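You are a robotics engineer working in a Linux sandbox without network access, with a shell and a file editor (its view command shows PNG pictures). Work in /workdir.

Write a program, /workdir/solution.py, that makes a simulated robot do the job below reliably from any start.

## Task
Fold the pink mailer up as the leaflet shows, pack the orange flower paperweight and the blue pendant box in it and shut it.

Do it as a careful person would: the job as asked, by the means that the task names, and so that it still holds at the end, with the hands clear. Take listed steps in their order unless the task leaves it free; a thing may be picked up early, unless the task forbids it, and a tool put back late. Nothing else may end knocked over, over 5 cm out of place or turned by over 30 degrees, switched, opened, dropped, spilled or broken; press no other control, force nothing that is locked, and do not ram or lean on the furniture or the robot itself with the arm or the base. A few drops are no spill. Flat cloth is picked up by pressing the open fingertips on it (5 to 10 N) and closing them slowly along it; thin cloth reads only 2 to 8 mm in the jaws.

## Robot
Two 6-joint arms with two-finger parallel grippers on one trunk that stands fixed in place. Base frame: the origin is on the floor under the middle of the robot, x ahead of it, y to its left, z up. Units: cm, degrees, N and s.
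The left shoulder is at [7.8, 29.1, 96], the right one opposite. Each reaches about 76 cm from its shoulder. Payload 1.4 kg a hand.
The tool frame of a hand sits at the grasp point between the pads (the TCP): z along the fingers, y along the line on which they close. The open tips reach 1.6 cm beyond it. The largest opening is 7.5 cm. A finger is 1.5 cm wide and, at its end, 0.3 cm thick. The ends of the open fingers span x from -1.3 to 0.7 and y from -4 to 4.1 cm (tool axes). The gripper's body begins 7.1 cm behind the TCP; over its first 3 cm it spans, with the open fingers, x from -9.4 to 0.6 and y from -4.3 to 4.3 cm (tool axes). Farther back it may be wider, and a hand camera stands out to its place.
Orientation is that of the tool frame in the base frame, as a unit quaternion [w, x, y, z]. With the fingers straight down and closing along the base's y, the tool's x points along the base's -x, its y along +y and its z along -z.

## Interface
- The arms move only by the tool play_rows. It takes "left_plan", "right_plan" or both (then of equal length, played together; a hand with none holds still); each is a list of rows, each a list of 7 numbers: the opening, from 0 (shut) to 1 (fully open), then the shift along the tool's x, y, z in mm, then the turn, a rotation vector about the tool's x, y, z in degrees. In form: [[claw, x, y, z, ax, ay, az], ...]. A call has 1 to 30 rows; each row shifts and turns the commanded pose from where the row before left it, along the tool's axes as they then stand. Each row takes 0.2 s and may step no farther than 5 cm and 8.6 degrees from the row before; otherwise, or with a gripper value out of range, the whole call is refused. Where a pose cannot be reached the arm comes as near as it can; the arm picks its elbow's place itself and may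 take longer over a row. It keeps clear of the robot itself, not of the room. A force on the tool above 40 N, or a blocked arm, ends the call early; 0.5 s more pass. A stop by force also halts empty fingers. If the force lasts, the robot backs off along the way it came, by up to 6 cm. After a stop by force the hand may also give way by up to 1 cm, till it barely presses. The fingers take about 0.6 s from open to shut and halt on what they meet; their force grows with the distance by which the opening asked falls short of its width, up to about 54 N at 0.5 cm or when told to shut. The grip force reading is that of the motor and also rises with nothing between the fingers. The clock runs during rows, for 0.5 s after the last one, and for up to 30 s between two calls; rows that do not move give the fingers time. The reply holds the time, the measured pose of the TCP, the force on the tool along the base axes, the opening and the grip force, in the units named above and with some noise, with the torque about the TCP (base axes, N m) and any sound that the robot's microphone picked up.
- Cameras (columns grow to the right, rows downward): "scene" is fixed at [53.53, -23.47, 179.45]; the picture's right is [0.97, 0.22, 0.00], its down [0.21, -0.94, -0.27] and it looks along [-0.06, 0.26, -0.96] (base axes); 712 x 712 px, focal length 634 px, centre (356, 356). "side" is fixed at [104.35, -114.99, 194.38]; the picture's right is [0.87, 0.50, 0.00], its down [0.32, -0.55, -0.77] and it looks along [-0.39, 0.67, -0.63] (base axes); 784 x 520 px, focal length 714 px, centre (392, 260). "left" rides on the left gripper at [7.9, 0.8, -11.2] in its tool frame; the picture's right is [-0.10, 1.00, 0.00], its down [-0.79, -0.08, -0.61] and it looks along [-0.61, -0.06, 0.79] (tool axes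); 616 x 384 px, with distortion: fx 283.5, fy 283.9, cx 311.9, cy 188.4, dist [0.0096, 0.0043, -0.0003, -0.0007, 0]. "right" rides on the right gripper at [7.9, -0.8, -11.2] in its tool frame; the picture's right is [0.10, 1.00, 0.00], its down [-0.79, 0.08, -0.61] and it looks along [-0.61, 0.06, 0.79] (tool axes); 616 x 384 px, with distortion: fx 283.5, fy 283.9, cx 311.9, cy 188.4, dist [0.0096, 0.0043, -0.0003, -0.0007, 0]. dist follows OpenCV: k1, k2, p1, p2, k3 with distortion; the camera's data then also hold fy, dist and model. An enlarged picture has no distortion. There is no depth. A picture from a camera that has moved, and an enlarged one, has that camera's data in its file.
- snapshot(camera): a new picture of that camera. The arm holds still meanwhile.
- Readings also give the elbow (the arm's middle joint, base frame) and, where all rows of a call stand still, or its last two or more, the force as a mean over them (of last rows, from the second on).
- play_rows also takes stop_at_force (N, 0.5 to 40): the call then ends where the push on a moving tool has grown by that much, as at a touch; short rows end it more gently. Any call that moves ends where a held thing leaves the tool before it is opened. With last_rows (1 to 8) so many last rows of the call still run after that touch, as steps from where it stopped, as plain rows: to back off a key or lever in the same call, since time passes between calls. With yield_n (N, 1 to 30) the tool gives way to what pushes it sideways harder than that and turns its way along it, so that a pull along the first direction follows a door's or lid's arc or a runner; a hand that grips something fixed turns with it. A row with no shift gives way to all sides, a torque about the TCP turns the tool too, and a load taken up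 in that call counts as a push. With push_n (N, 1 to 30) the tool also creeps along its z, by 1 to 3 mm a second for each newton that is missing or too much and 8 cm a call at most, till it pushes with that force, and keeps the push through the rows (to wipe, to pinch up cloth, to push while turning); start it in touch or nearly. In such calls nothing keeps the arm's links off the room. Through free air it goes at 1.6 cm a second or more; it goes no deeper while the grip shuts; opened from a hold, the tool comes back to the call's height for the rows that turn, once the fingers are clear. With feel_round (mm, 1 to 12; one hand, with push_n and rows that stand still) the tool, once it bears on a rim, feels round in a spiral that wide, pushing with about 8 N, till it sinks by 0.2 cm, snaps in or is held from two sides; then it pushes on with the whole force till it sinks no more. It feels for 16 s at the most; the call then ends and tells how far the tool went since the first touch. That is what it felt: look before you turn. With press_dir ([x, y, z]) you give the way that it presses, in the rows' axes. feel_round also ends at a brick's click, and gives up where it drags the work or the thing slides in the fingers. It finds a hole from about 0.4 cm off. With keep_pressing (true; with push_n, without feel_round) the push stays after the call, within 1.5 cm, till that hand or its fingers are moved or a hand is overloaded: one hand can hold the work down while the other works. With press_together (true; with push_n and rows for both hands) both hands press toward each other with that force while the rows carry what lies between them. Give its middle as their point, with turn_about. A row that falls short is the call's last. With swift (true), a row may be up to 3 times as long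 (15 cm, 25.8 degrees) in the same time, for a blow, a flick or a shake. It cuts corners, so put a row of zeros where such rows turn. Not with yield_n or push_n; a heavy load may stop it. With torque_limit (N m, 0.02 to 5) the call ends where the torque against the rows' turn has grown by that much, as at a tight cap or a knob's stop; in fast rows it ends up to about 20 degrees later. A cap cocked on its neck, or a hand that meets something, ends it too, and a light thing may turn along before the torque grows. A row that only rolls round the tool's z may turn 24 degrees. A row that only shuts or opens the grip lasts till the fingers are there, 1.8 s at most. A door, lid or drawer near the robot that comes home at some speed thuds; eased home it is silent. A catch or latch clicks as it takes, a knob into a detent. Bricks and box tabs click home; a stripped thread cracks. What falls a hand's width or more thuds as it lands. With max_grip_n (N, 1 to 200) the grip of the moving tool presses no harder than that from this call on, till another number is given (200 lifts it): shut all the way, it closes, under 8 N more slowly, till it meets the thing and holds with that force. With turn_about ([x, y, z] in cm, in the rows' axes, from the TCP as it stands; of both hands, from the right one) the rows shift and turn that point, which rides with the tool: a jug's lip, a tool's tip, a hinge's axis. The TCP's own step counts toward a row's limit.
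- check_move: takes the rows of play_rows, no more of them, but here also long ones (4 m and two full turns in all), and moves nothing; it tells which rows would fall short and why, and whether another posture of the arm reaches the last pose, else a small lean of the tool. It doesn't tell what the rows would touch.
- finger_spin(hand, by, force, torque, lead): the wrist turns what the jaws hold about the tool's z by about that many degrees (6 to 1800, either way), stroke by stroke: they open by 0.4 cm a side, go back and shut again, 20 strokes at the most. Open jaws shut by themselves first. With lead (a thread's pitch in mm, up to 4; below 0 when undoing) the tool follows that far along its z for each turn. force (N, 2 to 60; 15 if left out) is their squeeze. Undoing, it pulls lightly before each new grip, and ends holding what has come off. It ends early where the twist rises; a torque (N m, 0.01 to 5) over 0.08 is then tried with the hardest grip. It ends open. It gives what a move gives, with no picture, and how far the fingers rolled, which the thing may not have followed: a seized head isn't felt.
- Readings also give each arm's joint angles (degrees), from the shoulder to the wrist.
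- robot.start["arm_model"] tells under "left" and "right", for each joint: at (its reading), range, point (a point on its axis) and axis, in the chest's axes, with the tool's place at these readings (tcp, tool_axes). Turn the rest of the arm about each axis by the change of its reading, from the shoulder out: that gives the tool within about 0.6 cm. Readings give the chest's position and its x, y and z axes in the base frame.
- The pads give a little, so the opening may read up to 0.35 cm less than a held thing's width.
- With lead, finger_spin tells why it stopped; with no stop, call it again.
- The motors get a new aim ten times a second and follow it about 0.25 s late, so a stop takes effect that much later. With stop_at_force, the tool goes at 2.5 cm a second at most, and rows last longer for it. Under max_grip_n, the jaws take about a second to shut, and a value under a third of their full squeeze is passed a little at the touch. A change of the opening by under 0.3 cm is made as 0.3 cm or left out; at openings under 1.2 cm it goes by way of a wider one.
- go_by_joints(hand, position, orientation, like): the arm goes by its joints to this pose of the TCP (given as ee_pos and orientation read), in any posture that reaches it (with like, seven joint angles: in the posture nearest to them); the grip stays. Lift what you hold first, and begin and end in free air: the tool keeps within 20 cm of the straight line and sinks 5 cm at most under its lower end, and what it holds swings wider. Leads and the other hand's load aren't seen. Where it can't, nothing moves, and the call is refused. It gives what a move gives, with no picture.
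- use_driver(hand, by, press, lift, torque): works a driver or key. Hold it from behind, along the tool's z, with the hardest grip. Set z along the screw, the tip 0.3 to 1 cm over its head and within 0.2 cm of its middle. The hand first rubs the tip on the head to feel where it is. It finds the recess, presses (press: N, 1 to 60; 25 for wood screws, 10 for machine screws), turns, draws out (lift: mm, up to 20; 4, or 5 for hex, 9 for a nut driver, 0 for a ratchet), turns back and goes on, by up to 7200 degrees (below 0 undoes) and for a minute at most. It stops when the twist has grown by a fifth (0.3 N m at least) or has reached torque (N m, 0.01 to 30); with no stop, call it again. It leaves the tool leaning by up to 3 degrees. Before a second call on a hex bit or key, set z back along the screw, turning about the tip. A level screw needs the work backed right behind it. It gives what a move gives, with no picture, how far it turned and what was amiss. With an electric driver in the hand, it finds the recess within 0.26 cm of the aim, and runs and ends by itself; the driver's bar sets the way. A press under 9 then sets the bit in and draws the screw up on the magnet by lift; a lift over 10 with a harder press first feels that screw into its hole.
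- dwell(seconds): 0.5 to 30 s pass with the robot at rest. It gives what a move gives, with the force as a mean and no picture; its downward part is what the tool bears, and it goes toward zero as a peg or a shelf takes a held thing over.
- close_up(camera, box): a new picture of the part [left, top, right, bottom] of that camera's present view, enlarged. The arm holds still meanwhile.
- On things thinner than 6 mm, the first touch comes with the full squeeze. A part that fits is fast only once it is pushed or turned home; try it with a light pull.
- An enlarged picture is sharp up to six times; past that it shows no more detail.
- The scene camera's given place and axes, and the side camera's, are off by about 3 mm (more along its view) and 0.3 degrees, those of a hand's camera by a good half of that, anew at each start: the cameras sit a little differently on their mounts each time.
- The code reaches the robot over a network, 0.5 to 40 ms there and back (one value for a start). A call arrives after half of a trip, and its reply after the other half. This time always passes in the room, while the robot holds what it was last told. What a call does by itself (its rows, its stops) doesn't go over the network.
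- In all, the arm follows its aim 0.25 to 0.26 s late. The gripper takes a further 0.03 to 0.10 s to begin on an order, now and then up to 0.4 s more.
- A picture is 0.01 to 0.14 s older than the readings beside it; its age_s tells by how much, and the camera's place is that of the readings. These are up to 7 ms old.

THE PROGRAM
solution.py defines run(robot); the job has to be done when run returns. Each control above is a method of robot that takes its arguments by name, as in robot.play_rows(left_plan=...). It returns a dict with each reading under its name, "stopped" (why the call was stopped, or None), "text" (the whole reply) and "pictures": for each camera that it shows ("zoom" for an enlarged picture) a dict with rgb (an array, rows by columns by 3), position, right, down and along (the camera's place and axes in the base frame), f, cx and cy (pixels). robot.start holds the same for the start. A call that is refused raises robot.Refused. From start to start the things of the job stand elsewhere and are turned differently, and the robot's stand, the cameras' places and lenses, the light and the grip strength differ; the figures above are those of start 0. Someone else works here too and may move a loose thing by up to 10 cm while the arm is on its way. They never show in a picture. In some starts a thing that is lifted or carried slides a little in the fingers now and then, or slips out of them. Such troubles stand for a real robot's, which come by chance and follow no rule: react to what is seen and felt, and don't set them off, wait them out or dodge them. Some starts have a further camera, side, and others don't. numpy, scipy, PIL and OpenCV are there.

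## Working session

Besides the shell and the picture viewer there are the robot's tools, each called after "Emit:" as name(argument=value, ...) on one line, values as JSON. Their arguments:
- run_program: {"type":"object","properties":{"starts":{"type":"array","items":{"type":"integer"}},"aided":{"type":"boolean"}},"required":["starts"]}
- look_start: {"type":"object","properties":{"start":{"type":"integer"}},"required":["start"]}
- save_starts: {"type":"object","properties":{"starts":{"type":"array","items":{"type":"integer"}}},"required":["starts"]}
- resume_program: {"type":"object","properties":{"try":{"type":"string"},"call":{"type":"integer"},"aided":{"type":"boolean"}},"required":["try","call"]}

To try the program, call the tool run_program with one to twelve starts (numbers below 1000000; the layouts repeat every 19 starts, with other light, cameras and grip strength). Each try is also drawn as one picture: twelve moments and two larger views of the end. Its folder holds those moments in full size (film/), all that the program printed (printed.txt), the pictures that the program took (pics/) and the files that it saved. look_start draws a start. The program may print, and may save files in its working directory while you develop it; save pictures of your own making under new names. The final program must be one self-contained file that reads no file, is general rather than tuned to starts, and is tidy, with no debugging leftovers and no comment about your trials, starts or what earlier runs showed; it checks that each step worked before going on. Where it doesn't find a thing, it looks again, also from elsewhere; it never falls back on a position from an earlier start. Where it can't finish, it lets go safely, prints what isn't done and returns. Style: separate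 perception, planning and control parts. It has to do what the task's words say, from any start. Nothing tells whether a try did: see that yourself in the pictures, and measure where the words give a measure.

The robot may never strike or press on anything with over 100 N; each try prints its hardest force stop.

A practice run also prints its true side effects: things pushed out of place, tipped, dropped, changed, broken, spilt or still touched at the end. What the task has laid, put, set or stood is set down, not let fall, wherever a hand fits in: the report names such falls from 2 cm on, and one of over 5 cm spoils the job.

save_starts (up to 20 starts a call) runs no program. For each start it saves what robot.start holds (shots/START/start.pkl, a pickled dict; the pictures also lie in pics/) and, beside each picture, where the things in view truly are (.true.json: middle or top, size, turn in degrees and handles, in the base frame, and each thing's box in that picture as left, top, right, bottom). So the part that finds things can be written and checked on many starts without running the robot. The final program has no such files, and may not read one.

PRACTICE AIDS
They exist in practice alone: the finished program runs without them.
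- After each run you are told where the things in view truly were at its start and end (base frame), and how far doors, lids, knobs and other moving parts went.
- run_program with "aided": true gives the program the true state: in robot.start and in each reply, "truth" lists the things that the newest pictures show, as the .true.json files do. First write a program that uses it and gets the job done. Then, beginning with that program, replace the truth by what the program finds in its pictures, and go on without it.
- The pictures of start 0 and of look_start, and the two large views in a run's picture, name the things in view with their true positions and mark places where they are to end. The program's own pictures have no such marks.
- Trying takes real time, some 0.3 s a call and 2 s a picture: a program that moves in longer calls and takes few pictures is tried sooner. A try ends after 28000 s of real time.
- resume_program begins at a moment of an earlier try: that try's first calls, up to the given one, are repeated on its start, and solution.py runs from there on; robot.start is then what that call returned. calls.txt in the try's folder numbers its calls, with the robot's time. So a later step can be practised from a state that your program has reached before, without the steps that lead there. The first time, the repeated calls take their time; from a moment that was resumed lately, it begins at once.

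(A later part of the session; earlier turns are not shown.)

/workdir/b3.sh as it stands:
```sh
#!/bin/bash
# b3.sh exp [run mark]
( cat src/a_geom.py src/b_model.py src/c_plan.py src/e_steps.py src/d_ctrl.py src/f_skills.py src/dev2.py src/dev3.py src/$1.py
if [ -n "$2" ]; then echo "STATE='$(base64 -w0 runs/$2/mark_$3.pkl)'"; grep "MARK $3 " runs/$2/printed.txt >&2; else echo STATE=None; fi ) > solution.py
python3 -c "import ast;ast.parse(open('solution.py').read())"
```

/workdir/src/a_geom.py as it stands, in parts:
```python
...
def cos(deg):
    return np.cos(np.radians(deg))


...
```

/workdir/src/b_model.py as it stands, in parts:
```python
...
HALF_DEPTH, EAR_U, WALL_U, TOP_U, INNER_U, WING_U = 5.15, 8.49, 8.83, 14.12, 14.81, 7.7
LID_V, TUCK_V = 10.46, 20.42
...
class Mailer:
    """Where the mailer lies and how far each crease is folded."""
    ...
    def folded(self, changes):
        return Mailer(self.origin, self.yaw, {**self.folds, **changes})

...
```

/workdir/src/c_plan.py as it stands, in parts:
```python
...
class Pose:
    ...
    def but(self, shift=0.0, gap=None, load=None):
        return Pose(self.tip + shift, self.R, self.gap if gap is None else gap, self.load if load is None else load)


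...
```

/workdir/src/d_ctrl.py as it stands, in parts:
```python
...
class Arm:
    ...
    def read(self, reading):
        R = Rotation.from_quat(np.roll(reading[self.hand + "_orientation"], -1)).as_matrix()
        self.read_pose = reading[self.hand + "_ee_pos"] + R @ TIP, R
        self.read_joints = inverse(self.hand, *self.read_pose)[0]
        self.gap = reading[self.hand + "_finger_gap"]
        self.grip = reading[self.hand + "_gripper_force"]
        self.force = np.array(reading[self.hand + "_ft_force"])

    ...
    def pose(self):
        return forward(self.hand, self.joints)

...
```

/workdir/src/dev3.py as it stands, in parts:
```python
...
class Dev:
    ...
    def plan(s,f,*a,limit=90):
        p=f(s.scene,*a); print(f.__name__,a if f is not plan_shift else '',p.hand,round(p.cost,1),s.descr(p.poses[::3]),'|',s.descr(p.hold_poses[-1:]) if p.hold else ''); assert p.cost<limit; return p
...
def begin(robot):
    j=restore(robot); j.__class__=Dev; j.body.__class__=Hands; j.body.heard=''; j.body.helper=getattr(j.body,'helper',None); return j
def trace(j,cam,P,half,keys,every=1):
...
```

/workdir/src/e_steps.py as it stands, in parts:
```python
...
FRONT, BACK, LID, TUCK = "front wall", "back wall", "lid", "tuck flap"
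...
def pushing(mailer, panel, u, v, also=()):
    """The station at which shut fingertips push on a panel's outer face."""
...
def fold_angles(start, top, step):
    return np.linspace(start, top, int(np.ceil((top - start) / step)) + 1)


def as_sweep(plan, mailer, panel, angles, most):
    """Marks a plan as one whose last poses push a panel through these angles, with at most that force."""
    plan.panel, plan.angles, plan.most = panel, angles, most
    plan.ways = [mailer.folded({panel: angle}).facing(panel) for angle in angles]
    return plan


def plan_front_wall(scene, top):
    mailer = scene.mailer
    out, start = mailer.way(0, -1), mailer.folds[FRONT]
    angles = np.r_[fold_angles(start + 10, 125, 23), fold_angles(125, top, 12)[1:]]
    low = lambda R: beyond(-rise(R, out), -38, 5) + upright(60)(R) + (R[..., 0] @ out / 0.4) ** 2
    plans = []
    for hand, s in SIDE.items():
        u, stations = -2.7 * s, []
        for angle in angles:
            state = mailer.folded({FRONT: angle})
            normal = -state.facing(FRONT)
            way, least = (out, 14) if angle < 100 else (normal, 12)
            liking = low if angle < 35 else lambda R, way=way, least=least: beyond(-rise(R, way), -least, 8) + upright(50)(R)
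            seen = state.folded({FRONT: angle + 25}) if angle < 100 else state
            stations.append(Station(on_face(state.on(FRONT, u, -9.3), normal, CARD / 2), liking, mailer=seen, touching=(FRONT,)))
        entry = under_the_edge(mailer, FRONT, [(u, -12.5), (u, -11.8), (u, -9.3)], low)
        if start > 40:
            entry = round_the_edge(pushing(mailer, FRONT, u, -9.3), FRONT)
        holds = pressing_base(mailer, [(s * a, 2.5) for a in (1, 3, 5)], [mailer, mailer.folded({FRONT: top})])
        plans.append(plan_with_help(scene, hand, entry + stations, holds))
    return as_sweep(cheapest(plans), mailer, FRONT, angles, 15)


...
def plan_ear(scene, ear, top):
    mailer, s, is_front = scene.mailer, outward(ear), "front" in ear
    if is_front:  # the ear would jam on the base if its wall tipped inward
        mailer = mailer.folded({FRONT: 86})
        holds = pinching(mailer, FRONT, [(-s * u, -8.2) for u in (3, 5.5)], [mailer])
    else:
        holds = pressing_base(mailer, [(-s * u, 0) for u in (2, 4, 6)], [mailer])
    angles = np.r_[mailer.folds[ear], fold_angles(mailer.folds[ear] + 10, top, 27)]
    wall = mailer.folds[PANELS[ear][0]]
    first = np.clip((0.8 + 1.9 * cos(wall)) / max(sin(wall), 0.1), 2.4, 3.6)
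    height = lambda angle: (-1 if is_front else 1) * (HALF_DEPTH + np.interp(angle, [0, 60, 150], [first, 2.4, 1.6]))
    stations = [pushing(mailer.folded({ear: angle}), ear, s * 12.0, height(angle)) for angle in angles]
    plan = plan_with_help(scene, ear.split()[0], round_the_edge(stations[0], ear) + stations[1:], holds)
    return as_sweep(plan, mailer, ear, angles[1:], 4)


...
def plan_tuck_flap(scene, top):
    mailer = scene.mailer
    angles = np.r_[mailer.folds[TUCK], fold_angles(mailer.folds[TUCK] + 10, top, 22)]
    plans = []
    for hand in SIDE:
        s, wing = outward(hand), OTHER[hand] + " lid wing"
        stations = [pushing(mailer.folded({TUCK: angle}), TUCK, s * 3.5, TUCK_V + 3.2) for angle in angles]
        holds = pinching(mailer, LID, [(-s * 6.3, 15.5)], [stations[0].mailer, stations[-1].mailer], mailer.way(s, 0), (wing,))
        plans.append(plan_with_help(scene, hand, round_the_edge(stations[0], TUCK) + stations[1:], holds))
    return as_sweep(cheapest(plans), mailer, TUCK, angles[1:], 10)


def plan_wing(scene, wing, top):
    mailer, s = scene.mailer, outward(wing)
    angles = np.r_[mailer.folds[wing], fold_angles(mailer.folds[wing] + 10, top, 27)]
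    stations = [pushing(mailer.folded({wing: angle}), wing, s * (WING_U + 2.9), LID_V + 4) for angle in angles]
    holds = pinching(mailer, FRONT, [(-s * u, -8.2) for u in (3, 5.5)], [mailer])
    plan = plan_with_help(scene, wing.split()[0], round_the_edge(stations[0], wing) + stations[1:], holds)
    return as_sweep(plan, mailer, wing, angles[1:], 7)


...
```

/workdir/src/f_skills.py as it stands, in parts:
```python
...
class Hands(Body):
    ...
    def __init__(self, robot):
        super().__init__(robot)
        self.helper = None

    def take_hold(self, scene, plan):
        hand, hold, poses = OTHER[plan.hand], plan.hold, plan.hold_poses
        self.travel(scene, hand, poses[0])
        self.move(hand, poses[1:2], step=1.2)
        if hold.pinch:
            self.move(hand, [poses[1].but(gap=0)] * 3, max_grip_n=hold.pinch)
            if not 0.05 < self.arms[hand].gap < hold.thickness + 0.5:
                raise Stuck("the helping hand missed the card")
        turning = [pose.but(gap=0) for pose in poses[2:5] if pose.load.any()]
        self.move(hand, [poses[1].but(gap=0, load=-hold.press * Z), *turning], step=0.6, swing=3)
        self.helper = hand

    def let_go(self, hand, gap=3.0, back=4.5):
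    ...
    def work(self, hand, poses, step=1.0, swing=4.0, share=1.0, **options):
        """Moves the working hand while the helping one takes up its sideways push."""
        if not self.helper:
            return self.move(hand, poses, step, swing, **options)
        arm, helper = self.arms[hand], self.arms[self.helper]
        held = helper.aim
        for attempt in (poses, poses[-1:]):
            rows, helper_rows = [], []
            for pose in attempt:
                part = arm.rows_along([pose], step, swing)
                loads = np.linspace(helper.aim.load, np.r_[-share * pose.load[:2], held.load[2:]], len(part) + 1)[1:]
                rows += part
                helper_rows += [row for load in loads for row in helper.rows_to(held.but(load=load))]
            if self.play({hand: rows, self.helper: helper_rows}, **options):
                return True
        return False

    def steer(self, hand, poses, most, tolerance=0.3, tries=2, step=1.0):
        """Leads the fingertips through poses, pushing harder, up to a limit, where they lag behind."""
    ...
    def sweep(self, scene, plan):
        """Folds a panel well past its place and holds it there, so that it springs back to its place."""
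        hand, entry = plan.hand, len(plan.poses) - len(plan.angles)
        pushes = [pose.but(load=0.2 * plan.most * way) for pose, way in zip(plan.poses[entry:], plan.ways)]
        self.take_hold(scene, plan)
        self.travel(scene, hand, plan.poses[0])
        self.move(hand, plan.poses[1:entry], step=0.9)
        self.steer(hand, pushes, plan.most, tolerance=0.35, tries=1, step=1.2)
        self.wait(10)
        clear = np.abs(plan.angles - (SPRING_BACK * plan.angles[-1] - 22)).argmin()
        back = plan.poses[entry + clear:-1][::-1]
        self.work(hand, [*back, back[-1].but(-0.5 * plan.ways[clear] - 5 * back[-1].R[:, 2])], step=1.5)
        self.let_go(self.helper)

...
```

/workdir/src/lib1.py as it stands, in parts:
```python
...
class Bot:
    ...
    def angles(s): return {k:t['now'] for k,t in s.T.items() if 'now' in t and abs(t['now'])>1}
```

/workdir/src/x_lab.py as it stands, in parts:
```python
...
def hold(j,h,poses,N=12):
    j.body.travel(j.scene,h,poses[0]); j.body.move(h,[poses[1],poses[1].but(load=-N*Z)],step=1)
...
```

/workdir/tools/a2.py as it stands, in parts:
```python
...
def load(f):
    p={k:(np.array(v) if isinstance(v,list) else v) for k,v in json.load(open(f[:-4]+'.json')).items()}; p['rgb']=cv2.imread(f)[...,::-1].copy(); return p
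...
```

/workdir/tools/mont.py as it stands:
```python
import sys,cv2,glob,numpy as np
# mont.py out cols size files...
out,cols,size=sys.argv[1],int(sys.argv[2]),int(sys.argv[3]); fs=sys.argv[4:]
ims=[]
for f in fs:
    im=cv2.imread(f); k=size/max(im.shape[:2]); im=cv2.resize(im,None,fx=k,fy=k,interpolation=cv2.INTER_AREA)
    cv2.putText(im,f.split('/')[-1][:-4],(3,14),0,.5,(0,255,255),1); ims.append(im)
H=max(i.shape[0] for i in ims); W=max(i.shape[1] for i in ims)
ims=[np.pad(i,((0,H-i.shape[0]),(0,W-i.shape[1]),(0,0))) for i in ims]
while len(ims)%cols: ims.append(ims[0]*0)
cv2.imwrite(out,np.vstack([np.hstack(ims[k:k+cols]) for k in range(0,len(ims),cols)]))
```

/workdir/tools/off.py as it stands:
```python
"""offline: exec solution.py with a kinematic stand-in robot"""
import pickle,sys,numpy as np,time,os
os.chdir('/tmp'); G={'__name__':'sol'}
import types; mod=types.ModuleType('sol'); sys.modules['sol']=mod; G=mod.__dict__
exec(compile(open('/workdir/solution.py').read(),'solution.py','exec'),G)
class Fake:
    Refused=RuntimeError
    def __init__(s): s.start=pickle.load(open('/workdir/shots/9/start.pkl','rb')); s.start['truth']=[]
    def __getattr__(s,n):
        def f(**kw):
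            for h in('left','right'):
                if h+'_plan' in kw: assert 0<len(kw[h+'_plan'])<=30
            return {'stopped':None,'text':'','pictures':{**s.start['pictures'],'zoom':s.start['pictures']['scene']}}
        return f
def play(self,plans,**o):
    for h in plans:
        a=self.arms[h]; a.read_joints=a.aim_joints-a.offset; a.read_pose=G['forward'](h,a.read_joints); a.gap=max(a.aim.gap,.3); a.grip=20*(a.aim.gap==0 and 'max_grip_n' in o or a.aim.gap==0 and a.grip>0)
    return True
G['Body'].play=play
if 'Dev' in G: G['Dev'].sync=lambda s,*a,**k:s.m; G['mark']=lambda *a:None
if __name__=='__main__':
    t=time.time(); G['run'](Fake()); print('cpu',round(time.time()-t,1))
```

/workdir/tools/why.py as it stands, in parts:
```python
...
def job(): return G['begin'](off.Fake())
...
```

```bash
cd /workdir
cat > src/e43.py <<'E'
def run(robot):
    j=begin(robot); b=j.body
    j.sweep(plan_tuck_flap,172)
    j.sweep(plan_wing,'left lid wing',160); j.sweep(plan_wing,'right lid wing',160)
E
./b3.sh e43 070_start9 RL; cat > /tmp/t.py <<'E'
import sys,time; sys.path.insert(0,'/workdir/tools')
from why import *
j=job(); s=j.scene; f=s.mailer.folds
for name,F,g in (('tuck',lambda:plan_tuck_flap(s,172),{}),('lw',lambda:plan_wing(s,'left lid wing',160),{TUCK:100})):
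  print(name)
  for yaw in (-110,-90,-70):
    for x in (36,42):
      row=[]
      for y in (-10,0,8,17):
        s.mailer=Mailer((x,y),yaw,{**f,**g}); row.append(F().cost)
      print(yaw,x,np.round(row),flush=True)
E
timeout 300 python3 /tmp/t.py
```

```text
tuck
-110 36 [16. 16. 22. 22.]
-110 42 [36. 27. 24. 23.]
-90 36 [19. 24. 18. 20.]
-90 42 [22. 22. 21. 22.]
-70 36 [26. 16. 16. 25.]
-70 42 [24. 27. 32. 33.]
lw
-110 36 [21. 18. 17. 18.]
-110 42 [27. 26. 22. 25.]
-90 36 [17. 16. 15. 15.]
-90 42 [16. 17. 17. 18.]
-70 36 [12. 13. 16. 15.]
-70 42 [12. 12. 16. 16.]MARK RL call 373 t 0
```

```bash
cd /workdir && cat > src/e43.py <<'E'
def run(robot):
    j=begin(robot); b=j.body
    off=trace(j,'side',(0,3,10),13,(LID,TUCK),2); j.sweep(plan_tuck_flap,172); off()
    off=trace(j,'scene',(0,3,10),16,(LID,'left lid wing'),2); j.sweep(plan_wing,'left lid wing',160); off(); j.sweep(plan_wing,'right lid wing',160)
E
./b3.sh e43 070_start9 RL; python3 tools/off.py | grep -v TEXT | grep -v '^  '
```

```text
plan_tuck_flap (172,) left 21.7 16@-150/x-1 8@-135/x-0 8@-135/x-0 8@-135/x-0 | 80@0/x-7
plan_wing ('left lid wing', 160) left 16.1 32@180/x-0 32@180/x-0 32@180/x-0 48@-167/x-6 | 40@-1/x1
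plan_wing ('right lid wing', 160) right 16.9 48@-0/x-139 40@-0/x-143 40@-15/x-142 56@-34/x-139 | 1@-90/x180
cpu 5.1MARK RL call 373 t 0
```

Emit:
resume_program(try="070_start9", call=373, aided=true)

```text
start 9: the program ran to its end; ended at 849 s after 89 calls; force stops 0; side effects: none; picture: runs/071_start9/film.png
truly, at the start (base frame, cm): pink mailer middle [41.8, 21.4, 74.1], turned -86.0 degrees; orange flower paperweight middle [52.8, -17.4, 76.2], turned -56.0 degrees; pink mailer inside top [42.2, 21.4, 74.3], turned -86.0 degrees; blue pendant box middle [61.5, -11.5, 76.1], turned -51.0 degrees; pink mailer front wall middle [34.1, 20.8, 74.1], turned to 0.0 degrees (shut 90.0, open 0.0); pink mailer left front ear middle [33.4, 31.5, 74.1], turned to -0.0 degrees (shut 90.0, open 0.0); pink mailer right front ear middle [35.0, 10.1, 74.1], turned to -0.0 degrees (shut 90.0, open 0.0); pink mailer left outer wall middle [41.0, 32.8, 74.1], turned to -0.0 degrees (shut 90.0, open 0.0); pink mailer right outer wall middle [42.7, 9.9, 74.1], turned to -0.0 degrees (shut 90.0, open 0.0); pink mailer left wall top middle [40.8, 35.8, 74.1], turned to -0.0 degrees (shut 90.0, open 0.0); pink mailer back wall middle [49.6, 21.9, 74.1], turned to -0.0 degrees (shut 90.0, open 0.0); pink mailer left inner wall middle [40.6, 38.7, 74.1], turned to -0.0 degrees (shut 90.0, open 0.0); pink mailer right wall top middle [42.9, 6.9, 74.1], turned to -0.0 degrees (shut 90.0, open 0.0); pink mailer left back ear middle [48.7, 32.6, 74.1], turned to 0.0 degrees (shut 90.0, open 0.0); pink mailer right back ear middle [50.3, 11.2, 74.1], turned to 0.0 degrees (shut 90.0, open 0.0); pink mailer right inner wall middle [43.1, 4.0, 74.1], turned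 to -0.0 degrees (shut 90.0, open 0.0)
truly, at the end (base frame, cm): pink mailer middle [39.6, 17.4, 74.1], turned -84.0 degrees; orange flower paperweight middle [52.8, -17.4, 76.2], turned -56.0 degrees; pink mailer inside top [40.0, 17.4, 74.3], turned -84.0 degrees; blue pendant box middle [61.5, -11.5, 76.1], turned -51.0 degrees; pink mailer tuck flap middle [41.0, 17.5, 91.1], turned to 14.6 degrees (shut 90.0, open 0.0); pink mailer left lid wing middle [42.2, 27.3, 84.3], turned to 4.4 degrees (shut 90.0, open 0.0); pink mailer lid middle [43.3, 17.8, 84.3], turned to 13.7 degrees (shut 90.0, open 0.0); pink mailer left wall top middle [38.7, 25.9, 79.5], turned to 81.8 degrees (shut 90.0, open 0.0); pink mailer left front ear middle [35.9, 25.6, 76.6], turned to 89.5 degrees (shut 90.0, open 0.0); pink mailer left inner wall middle [38.8, 25.5, 77.0], turned to 97.3 degrees (shut 90.0, open 0.0); pink mailer left outer wall middle [38.7, 26.2, 76.8], turned to 89.5 degrees (shut 90.0, open 0.0); pink mailer left back ear middle [41.6, 26.1, 76.6], turned to 89.5 degrees (shut 90.0, open 0.0); pink mailer right lid wing middle [43.6, 8.2, 84.2], turned to 20.0 degrees (shut 90.0, open 0.0); pink mailer front wall middle [34.5, 16.9, 76.8], turned to 90.7 degrees (shut 90.0, open 0.0); pink mailer back wall middle [44.7, 17.9, 76.8], turned to 91.0 degrees (shut 90.0, open 0.0); pink mailer right wall top middle [40.4, 8.9, 79.5], turned to 83.8 degrees (shut 90.0, open 0.0)
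truly, parts that move: pink mailer front wall turns from 90 (shut) to 0 (open) degrees: 0 at the start, 0 to 91.4 on the way, 90.7 at the end; pink mailer left front ear turns from 90 (shut) to 0 (open) degrees: -0 at the start, -0 to 93.6 on the way, 89.5 at the end; pink mailer right front ear turns from 90 (shut) to 0 (open) degrees: -0 at the start, -0 to 91.1 on the way, 89.4 at the end; pink mailer left outer wall turns from 90 (shut) to 0 (open) degrees: -0 at the start, -0 to 90.6 on the way, 89.5 at the end; pink mailer right outer wall turns from 90 (shut) to 0 (open) degrees: -0 at the start, -0 to 90.5 on the way, 89.5 at the end; pink mailer left wall top turns from 90 (shut) to 0 (open) degrees: -0 at the start, -0.2 to 97.5 on the way, 81.8 at the end; pink mailer back wall turns from 90 (shut) to 0 (open) degrees: -0 at the start, -0 to 91.4 on the way, 91 at the end; pink mailer left inner wall turns from 90 (shut) to 0 (open) degrees: -0 at the start, -0 to 105.5 on the way, 97.3 at the end
5 18.15] R [ 6.53  5.72 10.66] moved [ 0.07 -0.5 ] 3 gaps 0.0 0.27
  388 lr [1.0, 11.6] L [-3.44  4.88 18.05] R [ 6.49  5.61 10.65] moved [ 0.16 -0.71] 4 gaps 0.0 0.28
  391 lr [1.4, 23.4] L [-3.11  4.84 15.28] R [ 6.24  5.39 10.66] moved [ 0.16 -0.81] 4 gaps 0.0 0.29
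  394 lr [1.3, 27.6] L [-2.88  5.61 13.1 ] R [ 6.49  5.43 10.65] moved [ 0.16 -0.81] 5 gaps 0.0 0.29
  397 lr [2.1, 36.2] L [-3.07  5.91 13.07] R [ 6.48  5.34 10.66] moved [ 0.26 -0.81] 6 gaps 0.0 0.32
  401 lr [-1.3, 19.3] L [-3.18  3.88 21.03] R [ 6.51  5.6  10.6 ] moved [-0.29 -1.69] 4 gaps 0.0 0.27
  404 r [-1.1, 19.2] L [-3.32  3.38 21.05] R [11.27  6.52 10.98] moved [-0.28 -1.59] 3 gaps 0.0 3.02
  407 r [-1.1, 19.2] L [-13.52  -6.65  37.9 ] R [ 45.53 -12.21  38.9 ] moved [-0.28 -1.59] 3 gaps 0.0 3.02
TF | moved [-0.28 -1.59] 3.0 tilt 0 FW=89 BW=91 L=-1 TF=19 RFE=89 RBE=89 ROW=90 RWT=83 RIW=96 RLW=1 LFE=89 LBE=89 LOW=90 LWT=82 LIW=97
MARK TF call 408 t 0
plan_wing ('left lid wing', 160) left 8.3 16@150/x1 16@150/x1 24@180/x-0 48@-154/x-10 | 30@-1/x0
  411 r [-1.1, 0.1] L [-13.56  -6.65  37.99] R [ 3.13 -5.55  3.29] moved [0. 0.] 0 gaps 0.0 3.02
  414 r [-1.0, 0.1] L [-13.5   -6.86  38.03] R [ 2.86 -5.34  3.39] moved [-0.08  0.21] 0 gaps 0.0 0.28
  417 l [-1.0, 0.1] L [-10.53   6.57   9.3 ] R [ 2.87 -5.35  3.38] moved [-0.08  0.21] 0 gaps 0.0 0.28
  420 lr [4.0, 5.5] L [-10.36   4.13   9.42] R [ 2.88 -5.3   3.44] moved [-0.08  0.21] 0 gaps 0.0 0.28
  423 lr [12.1, 7.0] L [-8.86  3.64  9.62] R [ 2.82 -5.38  3.48] moved [-0.2   0.02] 1 gaps 0.0 0.28
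  426 lr [25.5, 10.1] L [-5.97  3.87 10.35] R [ 2.79 -5.25  3.53] moved [-0.32 -0.17] 2 gaps 0.0 0.28
  429 lr [27.0, 14.7] L [-4.91  4.4  10.06] R [ 2.76 -5.17  3.53] moved [-0.22 -0.18] 1 gaps 0.0 0.28
  433 lr [13.7, 4.5] L [-10.51   3.17  14.02] R [ 3.   -5.16  3.39] moved [-0.33 -0.27] 2 gaps 0.0 0.28
  436 r [13.3, 4.5] L [-10.55   2.78  14.1 ] R [ 5.13 -4.8   6.82] moved [-0.33 -0.27] 2 gaps 0.0 2.95
  439 r [12.3, 4.5] L [-13.58  -5.94  37.73] R [ 45.52 -14.23  37.91] moved [-0.33 -0.27] 2 gaps 0.0 2.95
LLW | moved [-0.33 -0.27] 2.0 tilt 0 FW=90 BW=91 L=12 TF=14 RFE=89 RBE=89 ROW=90 RWT=83 RIW=96 RLW=1 LFE=90 LBE=90 LOW=90 LWT=82 LIW=97 LLW=4
MARK LLW call 440 t 0
plan_wing ('right lid wing', 160) right 20.8 32@-18/x-145 32@-18/x-145 32@-18/x-145 56@-34/x-139 | 50@180/x-180
RLW | moved [-0.1  -0.69] -2.0 tilt 0 FW=91 BW=91 L=14 TF=15 RFE=89 RBE=89 ROW=90 RWT=84 RIW=95 RLW=20 LFE=90 LBE=90 LOW=90 LWT=82 LIW=97 LLW=4
MARK RLW call 462 t 0
```

```bash
cd /workdir && cut -c1-170 runs/071_start9/printed.txt | head -12; python3 tools/mont.py /tmp/m.png 4 400 $(ls runs/071_start9/pics/*zoom.png | sed -n '3p;4p;5p;6p;7p;8p;9p;18p')
```

```text
plan_tuck_flap (172,) left 21.7 16@-150/x-1 8@-135/x-0 8@-135/x-0 8@-135/x-0 | 80@0/x-7
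  376 r [-0.6, -0.0] L [-13.09  -8.91  38.18] R [ 6.35  5.11 10.6 ] moved [0. 0.] 0 gaps 3.0 2.97
  379 r [-0.3, -0.0] L [-13.1   -8.81  38.21] R [ 6.27  5.52 10.61] moved [-0.01 -0.1 ] 0 gaps 3.0 0.25
  382 l [-0.3, -0.0] L [-3.49  7.44 18.66] R [ 6.27  5.52 10.59] moved [-0.01 -0.1 ] 0 gaps 0.0 0.25
  385 lr [0.7, 7.6] L [-3.49  5.25 18.15] R [ 6.53  5.72 10.66] moved [ 0.07 -0.5 ] 3 gaps 0.0 0.27
  388 lr [1.0, 11.6] L [-3.44  4.88 18.05] R [ 6.49  5.61 10.65] moved [ 0.16 -0.71] 4 gaps 0.0 0.28
  391 lr [1.4, 23.4] L [-3.11  4.84 15.28] R [ 6.24  5.39 10.66] moved [ 0.16 -0.81] 4 gaps 0.0 0.29
  394 lr [1.3, 27.6] L [-2.88  5.61 13.1 ] R [ 6.49  5.43 10.65] moved [ 0.16 -0.81] 5 gaps 0.0 0.29
  397 lr [2.1, 36.2] L [-3.07  5.91 13.07] R [ 6.48  5.34 10.66] moved [ 0.26 -0.81] 6 gaps 0.0 0.32
  401 lr [-1.3, 19.3] L [-3.18  3.88 21.03] R [ 6.51  5.6  10.6 ] moved [-0.29 -1.69] 4 gaps 0.0 0.27
  404 r [-1.1, 19.2] L [-3.32  3.38 21.05] R [11.27  6.52 10.98] moved [-0.28 -1.59] 3 gaps 0.0 3.02
  407 r [-1.1, 19.2] L [-13.52  -6.65  37.9 ] R [ 45.53 -12.21  38.9 ] moved [-0.28 -1.59] 3 gaps 0.0 3.02
```

View /tmp/m.png

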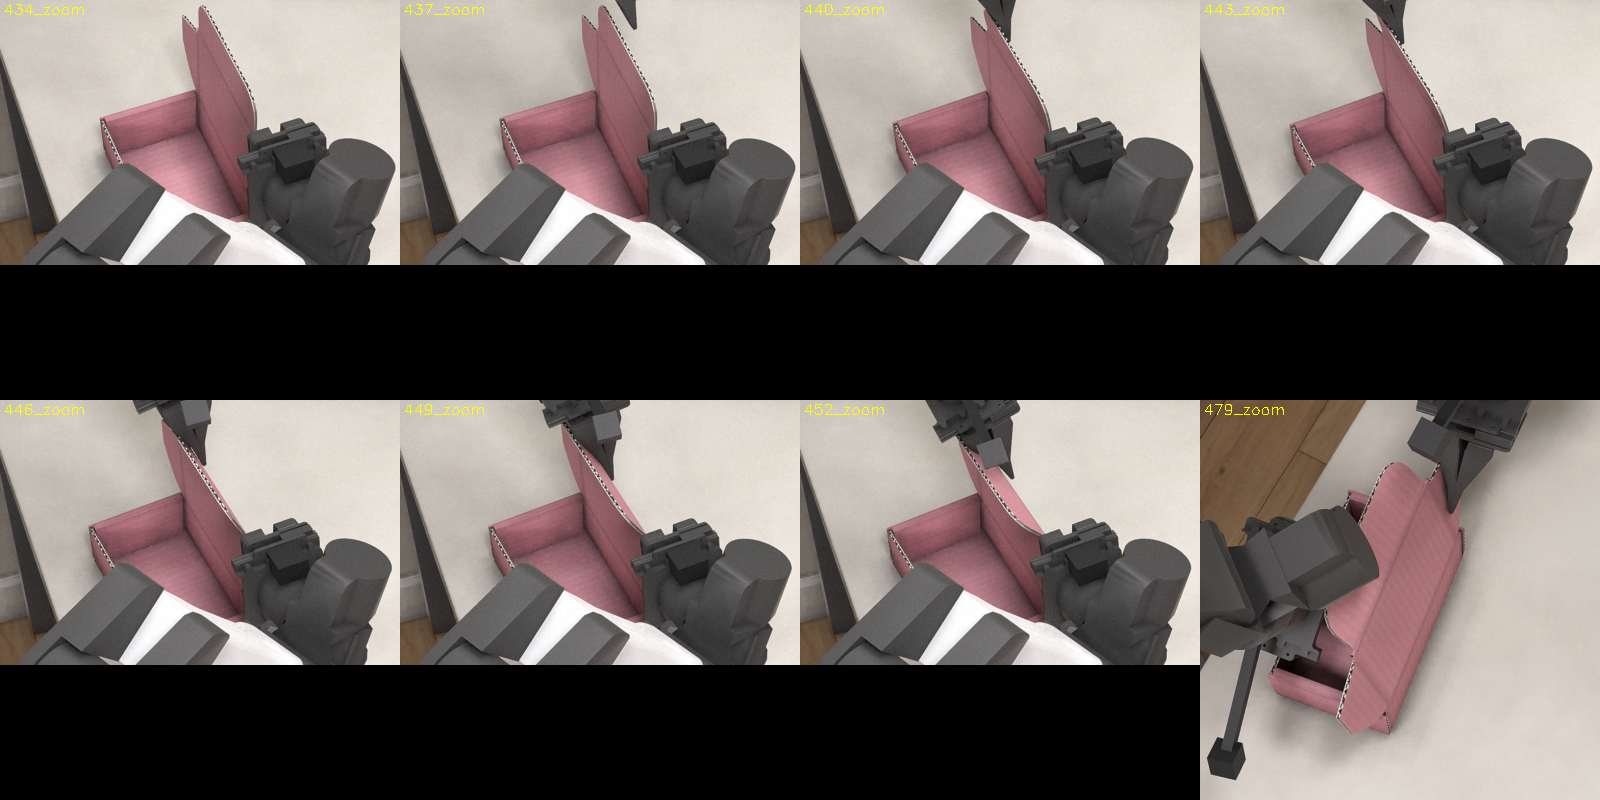

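```bash
cd /workdir && python3 - <<'E'
s=open('src/f_skills.py').read()
s=s.replace("""        self.helper = None

    def take_hold""","""        self.helper, self.pinching = None, False

    def take_hold""")
s=s.replace("        self.helper = hand\n","        self.helper, self.pinching = hand, bool(hold.pinch)\n")
s=s.replace("""                loads = np.linspace(helper.aim.load, np.r_[-share * pose.load[:2], held.load[2:]], len(part) + 1)[1:]
""","""                push = -share * pose.load[:3] * [1, 1, 0]
                twist = np.cross(pose.tip - held.tip, push) * self.pinching
                loads = np.linspace(helper.aim.load, np.r_[push[:2], held.load[2], twist], len(part) + 1)[1:]
""")
s=s.replace("""        pushes = [pose.but(load=0.2 * plan.most * way) for pose, way in zip(plan.poses[entry:], plan.ways)]
""","""        pushes = [pose.but(load=plan.force * way) for pose, way in zip(plan.poses[entry:], plan.ways)]
""")
s=s.replace("self.steer(hand, pushes, plan.most, tolerance=0.35, tries=1, step=1.2)","self.steer(hand, pushes, 2 * plan.force + 4, tolerance=0.45, tries=3, step=1.2)")
open('src/f_skills.py','w').write(s)
s=open('src/e_steps.py').read()
s=s.replace("""def as_sweep(plan, mailer, panel, angles, most):
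    \"\"\"Marks a plan as one whose last poses push a panel through these angles, with at most that force.\"\"\"
    plan.panel, plan.angles, plan.most = panel, angles, most
""","""def as_sweep(plan, mailer, panel, angles, force):
    \"\"\"Marks a plan as one whose last poses push a panel through these angles, with about that force.\"\"\"
    plan.panel, plan.angles, plan.force = panel, angles, force
""")
s=s.replace("FRONT, angles, 15)","FRONT, angles, 4.5)").replace("ear, angles[1:], 4)","ear, angles[1:], 1)").replace("TUCK, angles[1:], 10)","TUCK, angles[1:], 5)").replace("wing, angles[1:], 7)","wing, angles[1:], 3)")
s=s.replace("TUCK, s * 3.5, TUCK_V + 3.2)","TUCK, s * 1.0, TUCK_V + 3.4)")
s=s.replace("""    angles = np.r_[mailer.folds[wing], fold_angles(mailer.folds[wing] + 10, top, 27)]
    stations = [pushing(mailer.folded({wing: angle}), wing, s * (WING_U + 2.9), LID_V + 4) for angle in angles]
""","""    angles = np.r_[mailer.folds[wing], fold_angles(mailer.folds[wing] + 15, top, 22)]
    giving = lambda angle: mailer.folded({wing: angle, LID: mailer.folds[LID] + 11 * cos(angle) * (angle > angles[0])})
    stations = [pushing(giving(angle), wing, s * (WING_U + 3.3), LID_V + 4.2) for angle in angles]
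""")
open('src/e_steps.py','w').write(s)
s=open('src/dev3.py').read()
s=s.replace("j.body.helper=getattr(j.body,'helper',None);","j.body.helper=getattr(j.body,'helper',None); j.body.pinching=getattr(j.body,'pinching',True);")
open('src/dev3.py','w').write(s)
E
./b3.sh e43 070_start9 RL; python3 tools/off.py | grep -v TEXT | grep -v '^  '
```

```text
plan_tuck_flap (172,) left 22.1 16@-150/x149 16@-150/x149 16@-150/x149 16@-150/x149 | 80@0/x-7
plan_wing ('left lid wing', 160) left 15.6 24@180/x-32 24@180/x-32 32@-162/x-35 48@-167/x-41 | 40@-1/x1
plan_wing ('right lid wing', 160) right 17.2 40@-15/x-117 32@-18/x-118 32@-18/x-118 56@-34/x-122 | 10@-175/x-0
cpu 5.4MARK RL call 373 t 0
```

Emit:
resume_program(try="070_start9", call=373, aided=true)

```text
start 9: the program ran to its end; ended at 878 s after 139 calls; force stops 0; side effects: none; picture: runs/072_start9/film.png
truly, at the start (base frame, cm): pink mailer middle [41.8, 21.4, 74.1], turned -86.0 degrees; orange flower paperweight middle [52.8, -17.4, 76.2], turned -56.0 degrees; pink mailer inside top [42.2, 21.4, 74.3], turned -86.0 degrees; blue pendant box middle [61.5, -11.5, 76.1], turned -51.0 degrees; pink mailer front wall middle [34.1, 20.8, 74.1], turned to 0.0 degrees (shut 90.0, open 0.0); pink mailer left front ear middle [33.4, 31.5, 74.1], turned to -0.0 degrees (shut 90.0, open 0.0); pink mailer right front ear middle [35.0, 10.1, 74.1], turned to -0.0 degrees (shut 90.0, open 0.0); pink mailer left outer wall middle [41.0, 32.8, 74.1], turned to -0.0 degrees (shut 90.0, open 0.0); pink mailer right outer wall middle [42.7, 9.9, 74.1], turned to -0.0 degrees (shut 90.0, open 0.0); pink mailer left wall top middle [40.8, 35.8, 74.1], turned to -0.0 degrees (shut 90.0, open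 0.0); pink mailer back wall middle [49.6, 21.9, 74.1], turned to -0.0 degrees (shut 90.0, open 0.0); pink mailer left inner wall middle [40.6, 38.7, 74.1], turned to -0.0 degrees (shut 90.0, open 0.0); pink mailer right wall top middle [42.9, 6.9, 74.1], turned to -0.0 degrees (shut 90.0, open 0.0); pink mailer left back ear middle [48.7, 32.6, 74.1], turned to 0.0 degrees (shut 90.0, open 0.0); pink mailer right back ear middle [50.3, 11.2, 74.1], turned to 0.0 degrees (shut 90.0, open 0.0); pink mailer right inner wall middle [43.1, 4.0, 74.1], turned to -0.0 degrees (shut 90.0, open 0.0)
truly, at the end (base frame, cm): pink mailer middle [41.1, 17.4, 74.1], turned -87.0 degrees; orange flower paperweight middle [52.8, -17.4, 76.2], turned -56.0 degrees; blue pendant box middle [61.5, -11.5, 76.1], turned -51.0 degrees; pink mailer tuck flap middle [43.1, 17.5, 91.2], turned to 22.7 degrees (shut 90.0, open 0.0); pink mailer left lid wing middle [43.1, 24.9, 84.1], turned to 98.0 degrees (shut 90.0, open 0.0); pink mailer lid middle [45.3, 17.6, 84.4], turned to 10.0 degrees (shut 90.0, open 0.0); pink mailer left wall top middle [40.8, 25.9, 79.5], turned to 81.8 degrees (shut 90.0, open 0.0); pink mailer left inner wall middle [40.8, 25.5, 77.0], turned to 97.3 degrees (shut 90.0, open 0.0); pink mailer left outer wall middle [40.7, 26.3, 76.8], turned to 89.5 degrees (shut 90.0, open 0.0); pink mailer right lid wing middle [44.7, 8.2, 84.2], turned to 30.6 degrees (shut 90.0, open 0.0); pink mailer front wall middle [36.0, 17.2, 76.8], turned to 90.5 degrees (shut 90.0, open 0.0); pink mailer right wall top middle [41.5, 8.9, 79.5], turned to 86.2 degrees (shut 90.0, open 0.0); pink mailer back wall middle [46.3, 17.6, 76.8], turned to 90.7 degrees (shut 90.0,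 open 0.0); pink mailer right inner wall middle [41.5, 9.3, 76.9], turned to 93.0 degrees (shut 90.0, open 0.0); pink mailer right outer wall middle [41.5, 8.6, 76.8], turned to 89.5 degrees (shut 90.0, open 0.0)
truly, parts that move: pink mailer front wall turns from 90 (shut) to 0 (open) degrees: 0 at the start, 0 to 91.5 on the way, 90.5 at the end; pink mailer left front ear turns from 90 (shut) to 0 (open) degrees: -0 at the start, -0 to 89.5 on the way, 89.4 at the end; pink mailer right front ear turns from 90 (shut) to 0 (open) degrees: -0 at the start, -0 to -0 on the way, -0 at the end; pink mailer left outer wall turns from 90 (shut) to 0 (open) degrees: -0 at the start, -0 to 89.5 on the way, 89.5 at the end; pink mailer right outer wall turns from 90 (shut) to 0 (open) degrees: -0 at the start, -0 to 90.5 on the way, 89.5 at the end; pink mailer left wall top turns from 90 (shut) to 0 (open) degrees: -0 at the start, -0 to 81.8 on the way, 81.8 at the end; pink mailer back wall turns from 90 (shut) to 0 (open) degrees: -0 at the start, -0 to 91.5 on the way, 90.7 at the end; pink mailer left inner wall turns from 90 (shut) to 0 (open) degrees: -0 at the start, -0 to 97.3 on the way, 97.3 at the end
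L [-0.52  6.13 14.46] R [ 6.07  5.45 10.51] moved [ 0.27 -0.61] 3 gaps 0.0 0.27
  421 lr [1.1, 52.0] L [-0.52  6.34 14.32] R [ 6.03  5.23 10.52] moved [ 0.27 -0.61] 3 gaps 0.0 0.27
  425 lr [-0.2, 29.1] L [-1.82  3.03 21.12] R [ 6.51  5.63 10.51] moved [ 0.14 -1.21] 4 gaps 0.0 0.27
  428 r [-0.2, 29.1] L [-2.    2.53 21.13] R [11.12  6.07 10.87] moved [ 0.04 -1.1 ] 3 gaps 0.0 3.02
  431 r [-0.2, 29.1] L [-13.91  -7.07  37.94] R [ 45.02 -12.67  38.61] moved [ 0.04 -1.1 ] 3 gaps 0.0 3.02
TF | moved [ 0.04 -1.1 ] 3.0 tilt 0 FW=89 BW=91 TF=29 RFE=89 RBE=89 ROW=90 RWT=83 RIW=96 RLW=1 LFE=89 LBE=89 LOW=90 LWT=82 LIW=97
MARK TF call 432 t 0
plan_wing ('left lid wing', 160) left 9.2 8@135/x0 8@135/x0 16@-150/x-1 40@-150/x-7 | 40@-1/x1
  435 r [-0.2, 0.1] L [-13.93  -7.07  38.01] R [ 2.99 -5.47  2.96] moved [0. 0.] 0 gaps 0.0 3.02
  438 r [-0.2, 0.1] L [-13.94  -7.07  38.05] R [ 2.8  -5.23  3.01] moved [0. 0.] 0 gaps 0.0 0.28
  441 l [-0.2, 0.1] L [-10.98   6.87   9.96] R [ 2.81 -5.25  3.  ] moved [0. 0.] 0 gaps 0.0 0.28
  444 lr [7.4, 15.9] L [-10.74   3.49   9.39] R [ 2.98 -4.88  3.09] moved [-0.01 -0.1 ] 0 gaps 0.0 0.28
  447 lr [8.5, 29.8] L [-10.17   3.08   9.35] R [ 2.77 -5.16  3.15] moved [-0.12 -0.19] 1 gaps 0.0 0.28
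  450 lr [2.1, 86.0] L [-8.78  1.48  9.37] R [ 2.72 -5.26  3.17] moved [-0.11 -0.09] 1 gaps 0.0 0.28
  453 lr [1.4, 92.5] L [-8.46  1.18  9.52] R [ 2.72 -5.25  3.11] moved [-0.01 -0.1 ] 0 gaps 0.0 0.28
  456 lr [0.3, 98.6] L [-8.14  2.39  9.88] R [ 2.67 -5.32  3.05] moved [-0.01 -0.1 ] 0 gaps 0.0 0.28
  459 lr [-2.1, 123.3] L [-6.83  2.53  9.81] R [ 2.65 -5.35  3.06] moved [-0.01 -0.1 ] 0 gaps 0.0 0.28
  462 lr [-3.6, 149.3] L [-5.4   3.69 10.32] R [ 2.68 -5.36  3.04] moved [-0.01 -0.1 ] 0 gaps 0.0 0.28
  465 lr [-3.5, 164.7] L [-4.84  4.6   9.93] R [ 2.83 -5.26  2.99] moved [-0.01 -0.1 ] 0 gaps 0.0 0.28
  469 r [-1.5, 99.4] L [-10.5    1.23  14.42] R [ 2.91 -4.86  3.27] moved [-0.01 -0.1 ] 0 gaps 0.0 2.97
  472 l [-1.5, 99.4] L [-13.6   -6.82  37.99] R [ 6.06 -5.09  6.05] moved [-0.01 -0.1 ] 0 gaps 0.0 2.97
LLW | moved [-0.01 -0.1 ] 0.0 tilt 0 FW=89 BW=89 L=-2 TF=29 RFE=89 RBE=89 ROW=90 RWT=83 RIW=96 RLW=1 LFE=89 LBE=89 LOW=90 LWT=82 LIW=97 LLW=99
MARK LLW call 474 t 0
plan_wing ('right lid wing', 160) right 19.4 40@-15/x-142 32@-18/x-145 32@-18/x-145 40@-60/x-150 | 50@-179/x179
RLW | moved [-0.59  0.16] -3.0 tilt 0 FW=90 BW=91 L=10 TF=23 RFE=89 RBE=89 ROW=90 RWT=86 RIW=93 RLW=31 LFE=89 LBE=89 LOW=90 LWT=82 LIW=97 LLW=98
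MARK RLW call 512 t 0
```

```bash
cd /workdir; cut -c1-150 runs/072_start9/printed.txt | head -18; python3 tools/mont.py /tmp/m.png 4 400 $(ls runs/072_start9/pics/*zoom.png | sed -n '4p;5p;6p;7p;8p;10p;12p;15p')
```

```text
plan_tuck_flap (172,) left 22.1 16@-150/x149 16@-150/x149 16@-150/x149 16@-150/x149 | 80@0/x-7
  376 r [-0.6, -0.0] L [-13.09  -8.91  38.17] R [ 6.35  5.12 10.61] moved [0. 0.] 0 gaps 3.0 2.97
  379 r [-0.3, -0.0] L [-13.09  -8.61  38.2 ] R [ 6.3   5.66 10.48] moved [-0.02 -0.3 ] 0 gaps 3.0 0.27
  382 l [-0.5, -0.0] L [-1.13  7.81 18.98] R [ 6.21  5.68 10.48] moved [ 0.08 -0.3 ] 0 gaps 0.0 0.27
  385 lr [0.3, 16.2] L [-1.16  5.44 18.32] R [ 6.55  5.91 10.5 ] moved [ 0.27 -0.52] 3 gaps 0.0 0.29
  388 lr [0.6, 16.2] L [-0.99  5.2  18.64] R [ 6.52  5.68 10.5 ] moved [ 0.17 -0.51] 3 gaps 0.0 0.28
  391 lr [1.3, 19.9] L [-1.08  4.62 18.46] R [ 6.43  5.73 10.47] moved [ 0.27 -0.61] 3 gaps 0.0 0.28
  394 lr [1.3, 34.0] L [-0.99  3.85 17.7 ] R [ 6.17  5.49 10.5 ] moved [ 0.27 -0.61] 3 gaps 0.0 0.28
  397 lr [1.4, 35.2] L [-0.96  3.64 17.45] R [ 6.28  5.57 10.53] moved [ 0.27 -0.61] 3 gaps 0.0 0.28
  400 lr [1.6, 37.8] L [-0.64  4.23 16.29] R [ 6.31  5.52 10.48] moved [ 0.27 -0.61] 3 gaps 0.0 0.28
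  403 lr [1.6, 39.7] L [-0.57  4.65 15.77] R [ 6.43  5.63 10.5 ] moved [ 0.27 -0.61] 3 gaps 0.0 0.28
  406 lr [1.6, 40.3] L [-0.63  4.54 15.53] R [ 6.52  5.74 10.5 ] moved [ 0.27 -0.61] 3 gaps 0.0 0.28
  409 lr [2.0, 41.7] L [-0.6   4.67 14.93] R [ 6.61  5.7  10.52] moved [ 0.27 -0.61] 4 gaps 0.0 0.28
  412 lr [4.3, 41.2] L [-0.55  5.01 14.68] R [ 6.61  5.96 10.52] moved [ 0.27 -0.61] 4 gaps 0.0 0.29
  415 lr [5.1, 41.1] L [-0.56  5.17 14.82] R [ 6.5   5.87 10.5 ] moved [ 0.27 -0.61] 4 gaps 0.0 0.29
  418 lr [2.3, 51.3] L [-0.52  6.13 14.46] R [ 6.07  5.45 10.51] moved [ 0.27 -0.61] 3 gaps 0.0 0.27
  421 lr [1.1, 52.0] L [-0.52  6.34 14.32] R [ 6.03  5.23 10.52] moved [ 0.27 -0.61] 3 gaps 0.0 0.27
  425 lr [-0.2, 29.1] L [-1.82  3.03 21.12] R [ 6.51  5.63 10.51] moved [ 0.14 -1.21] 4 gaps 0.0 0.27
```

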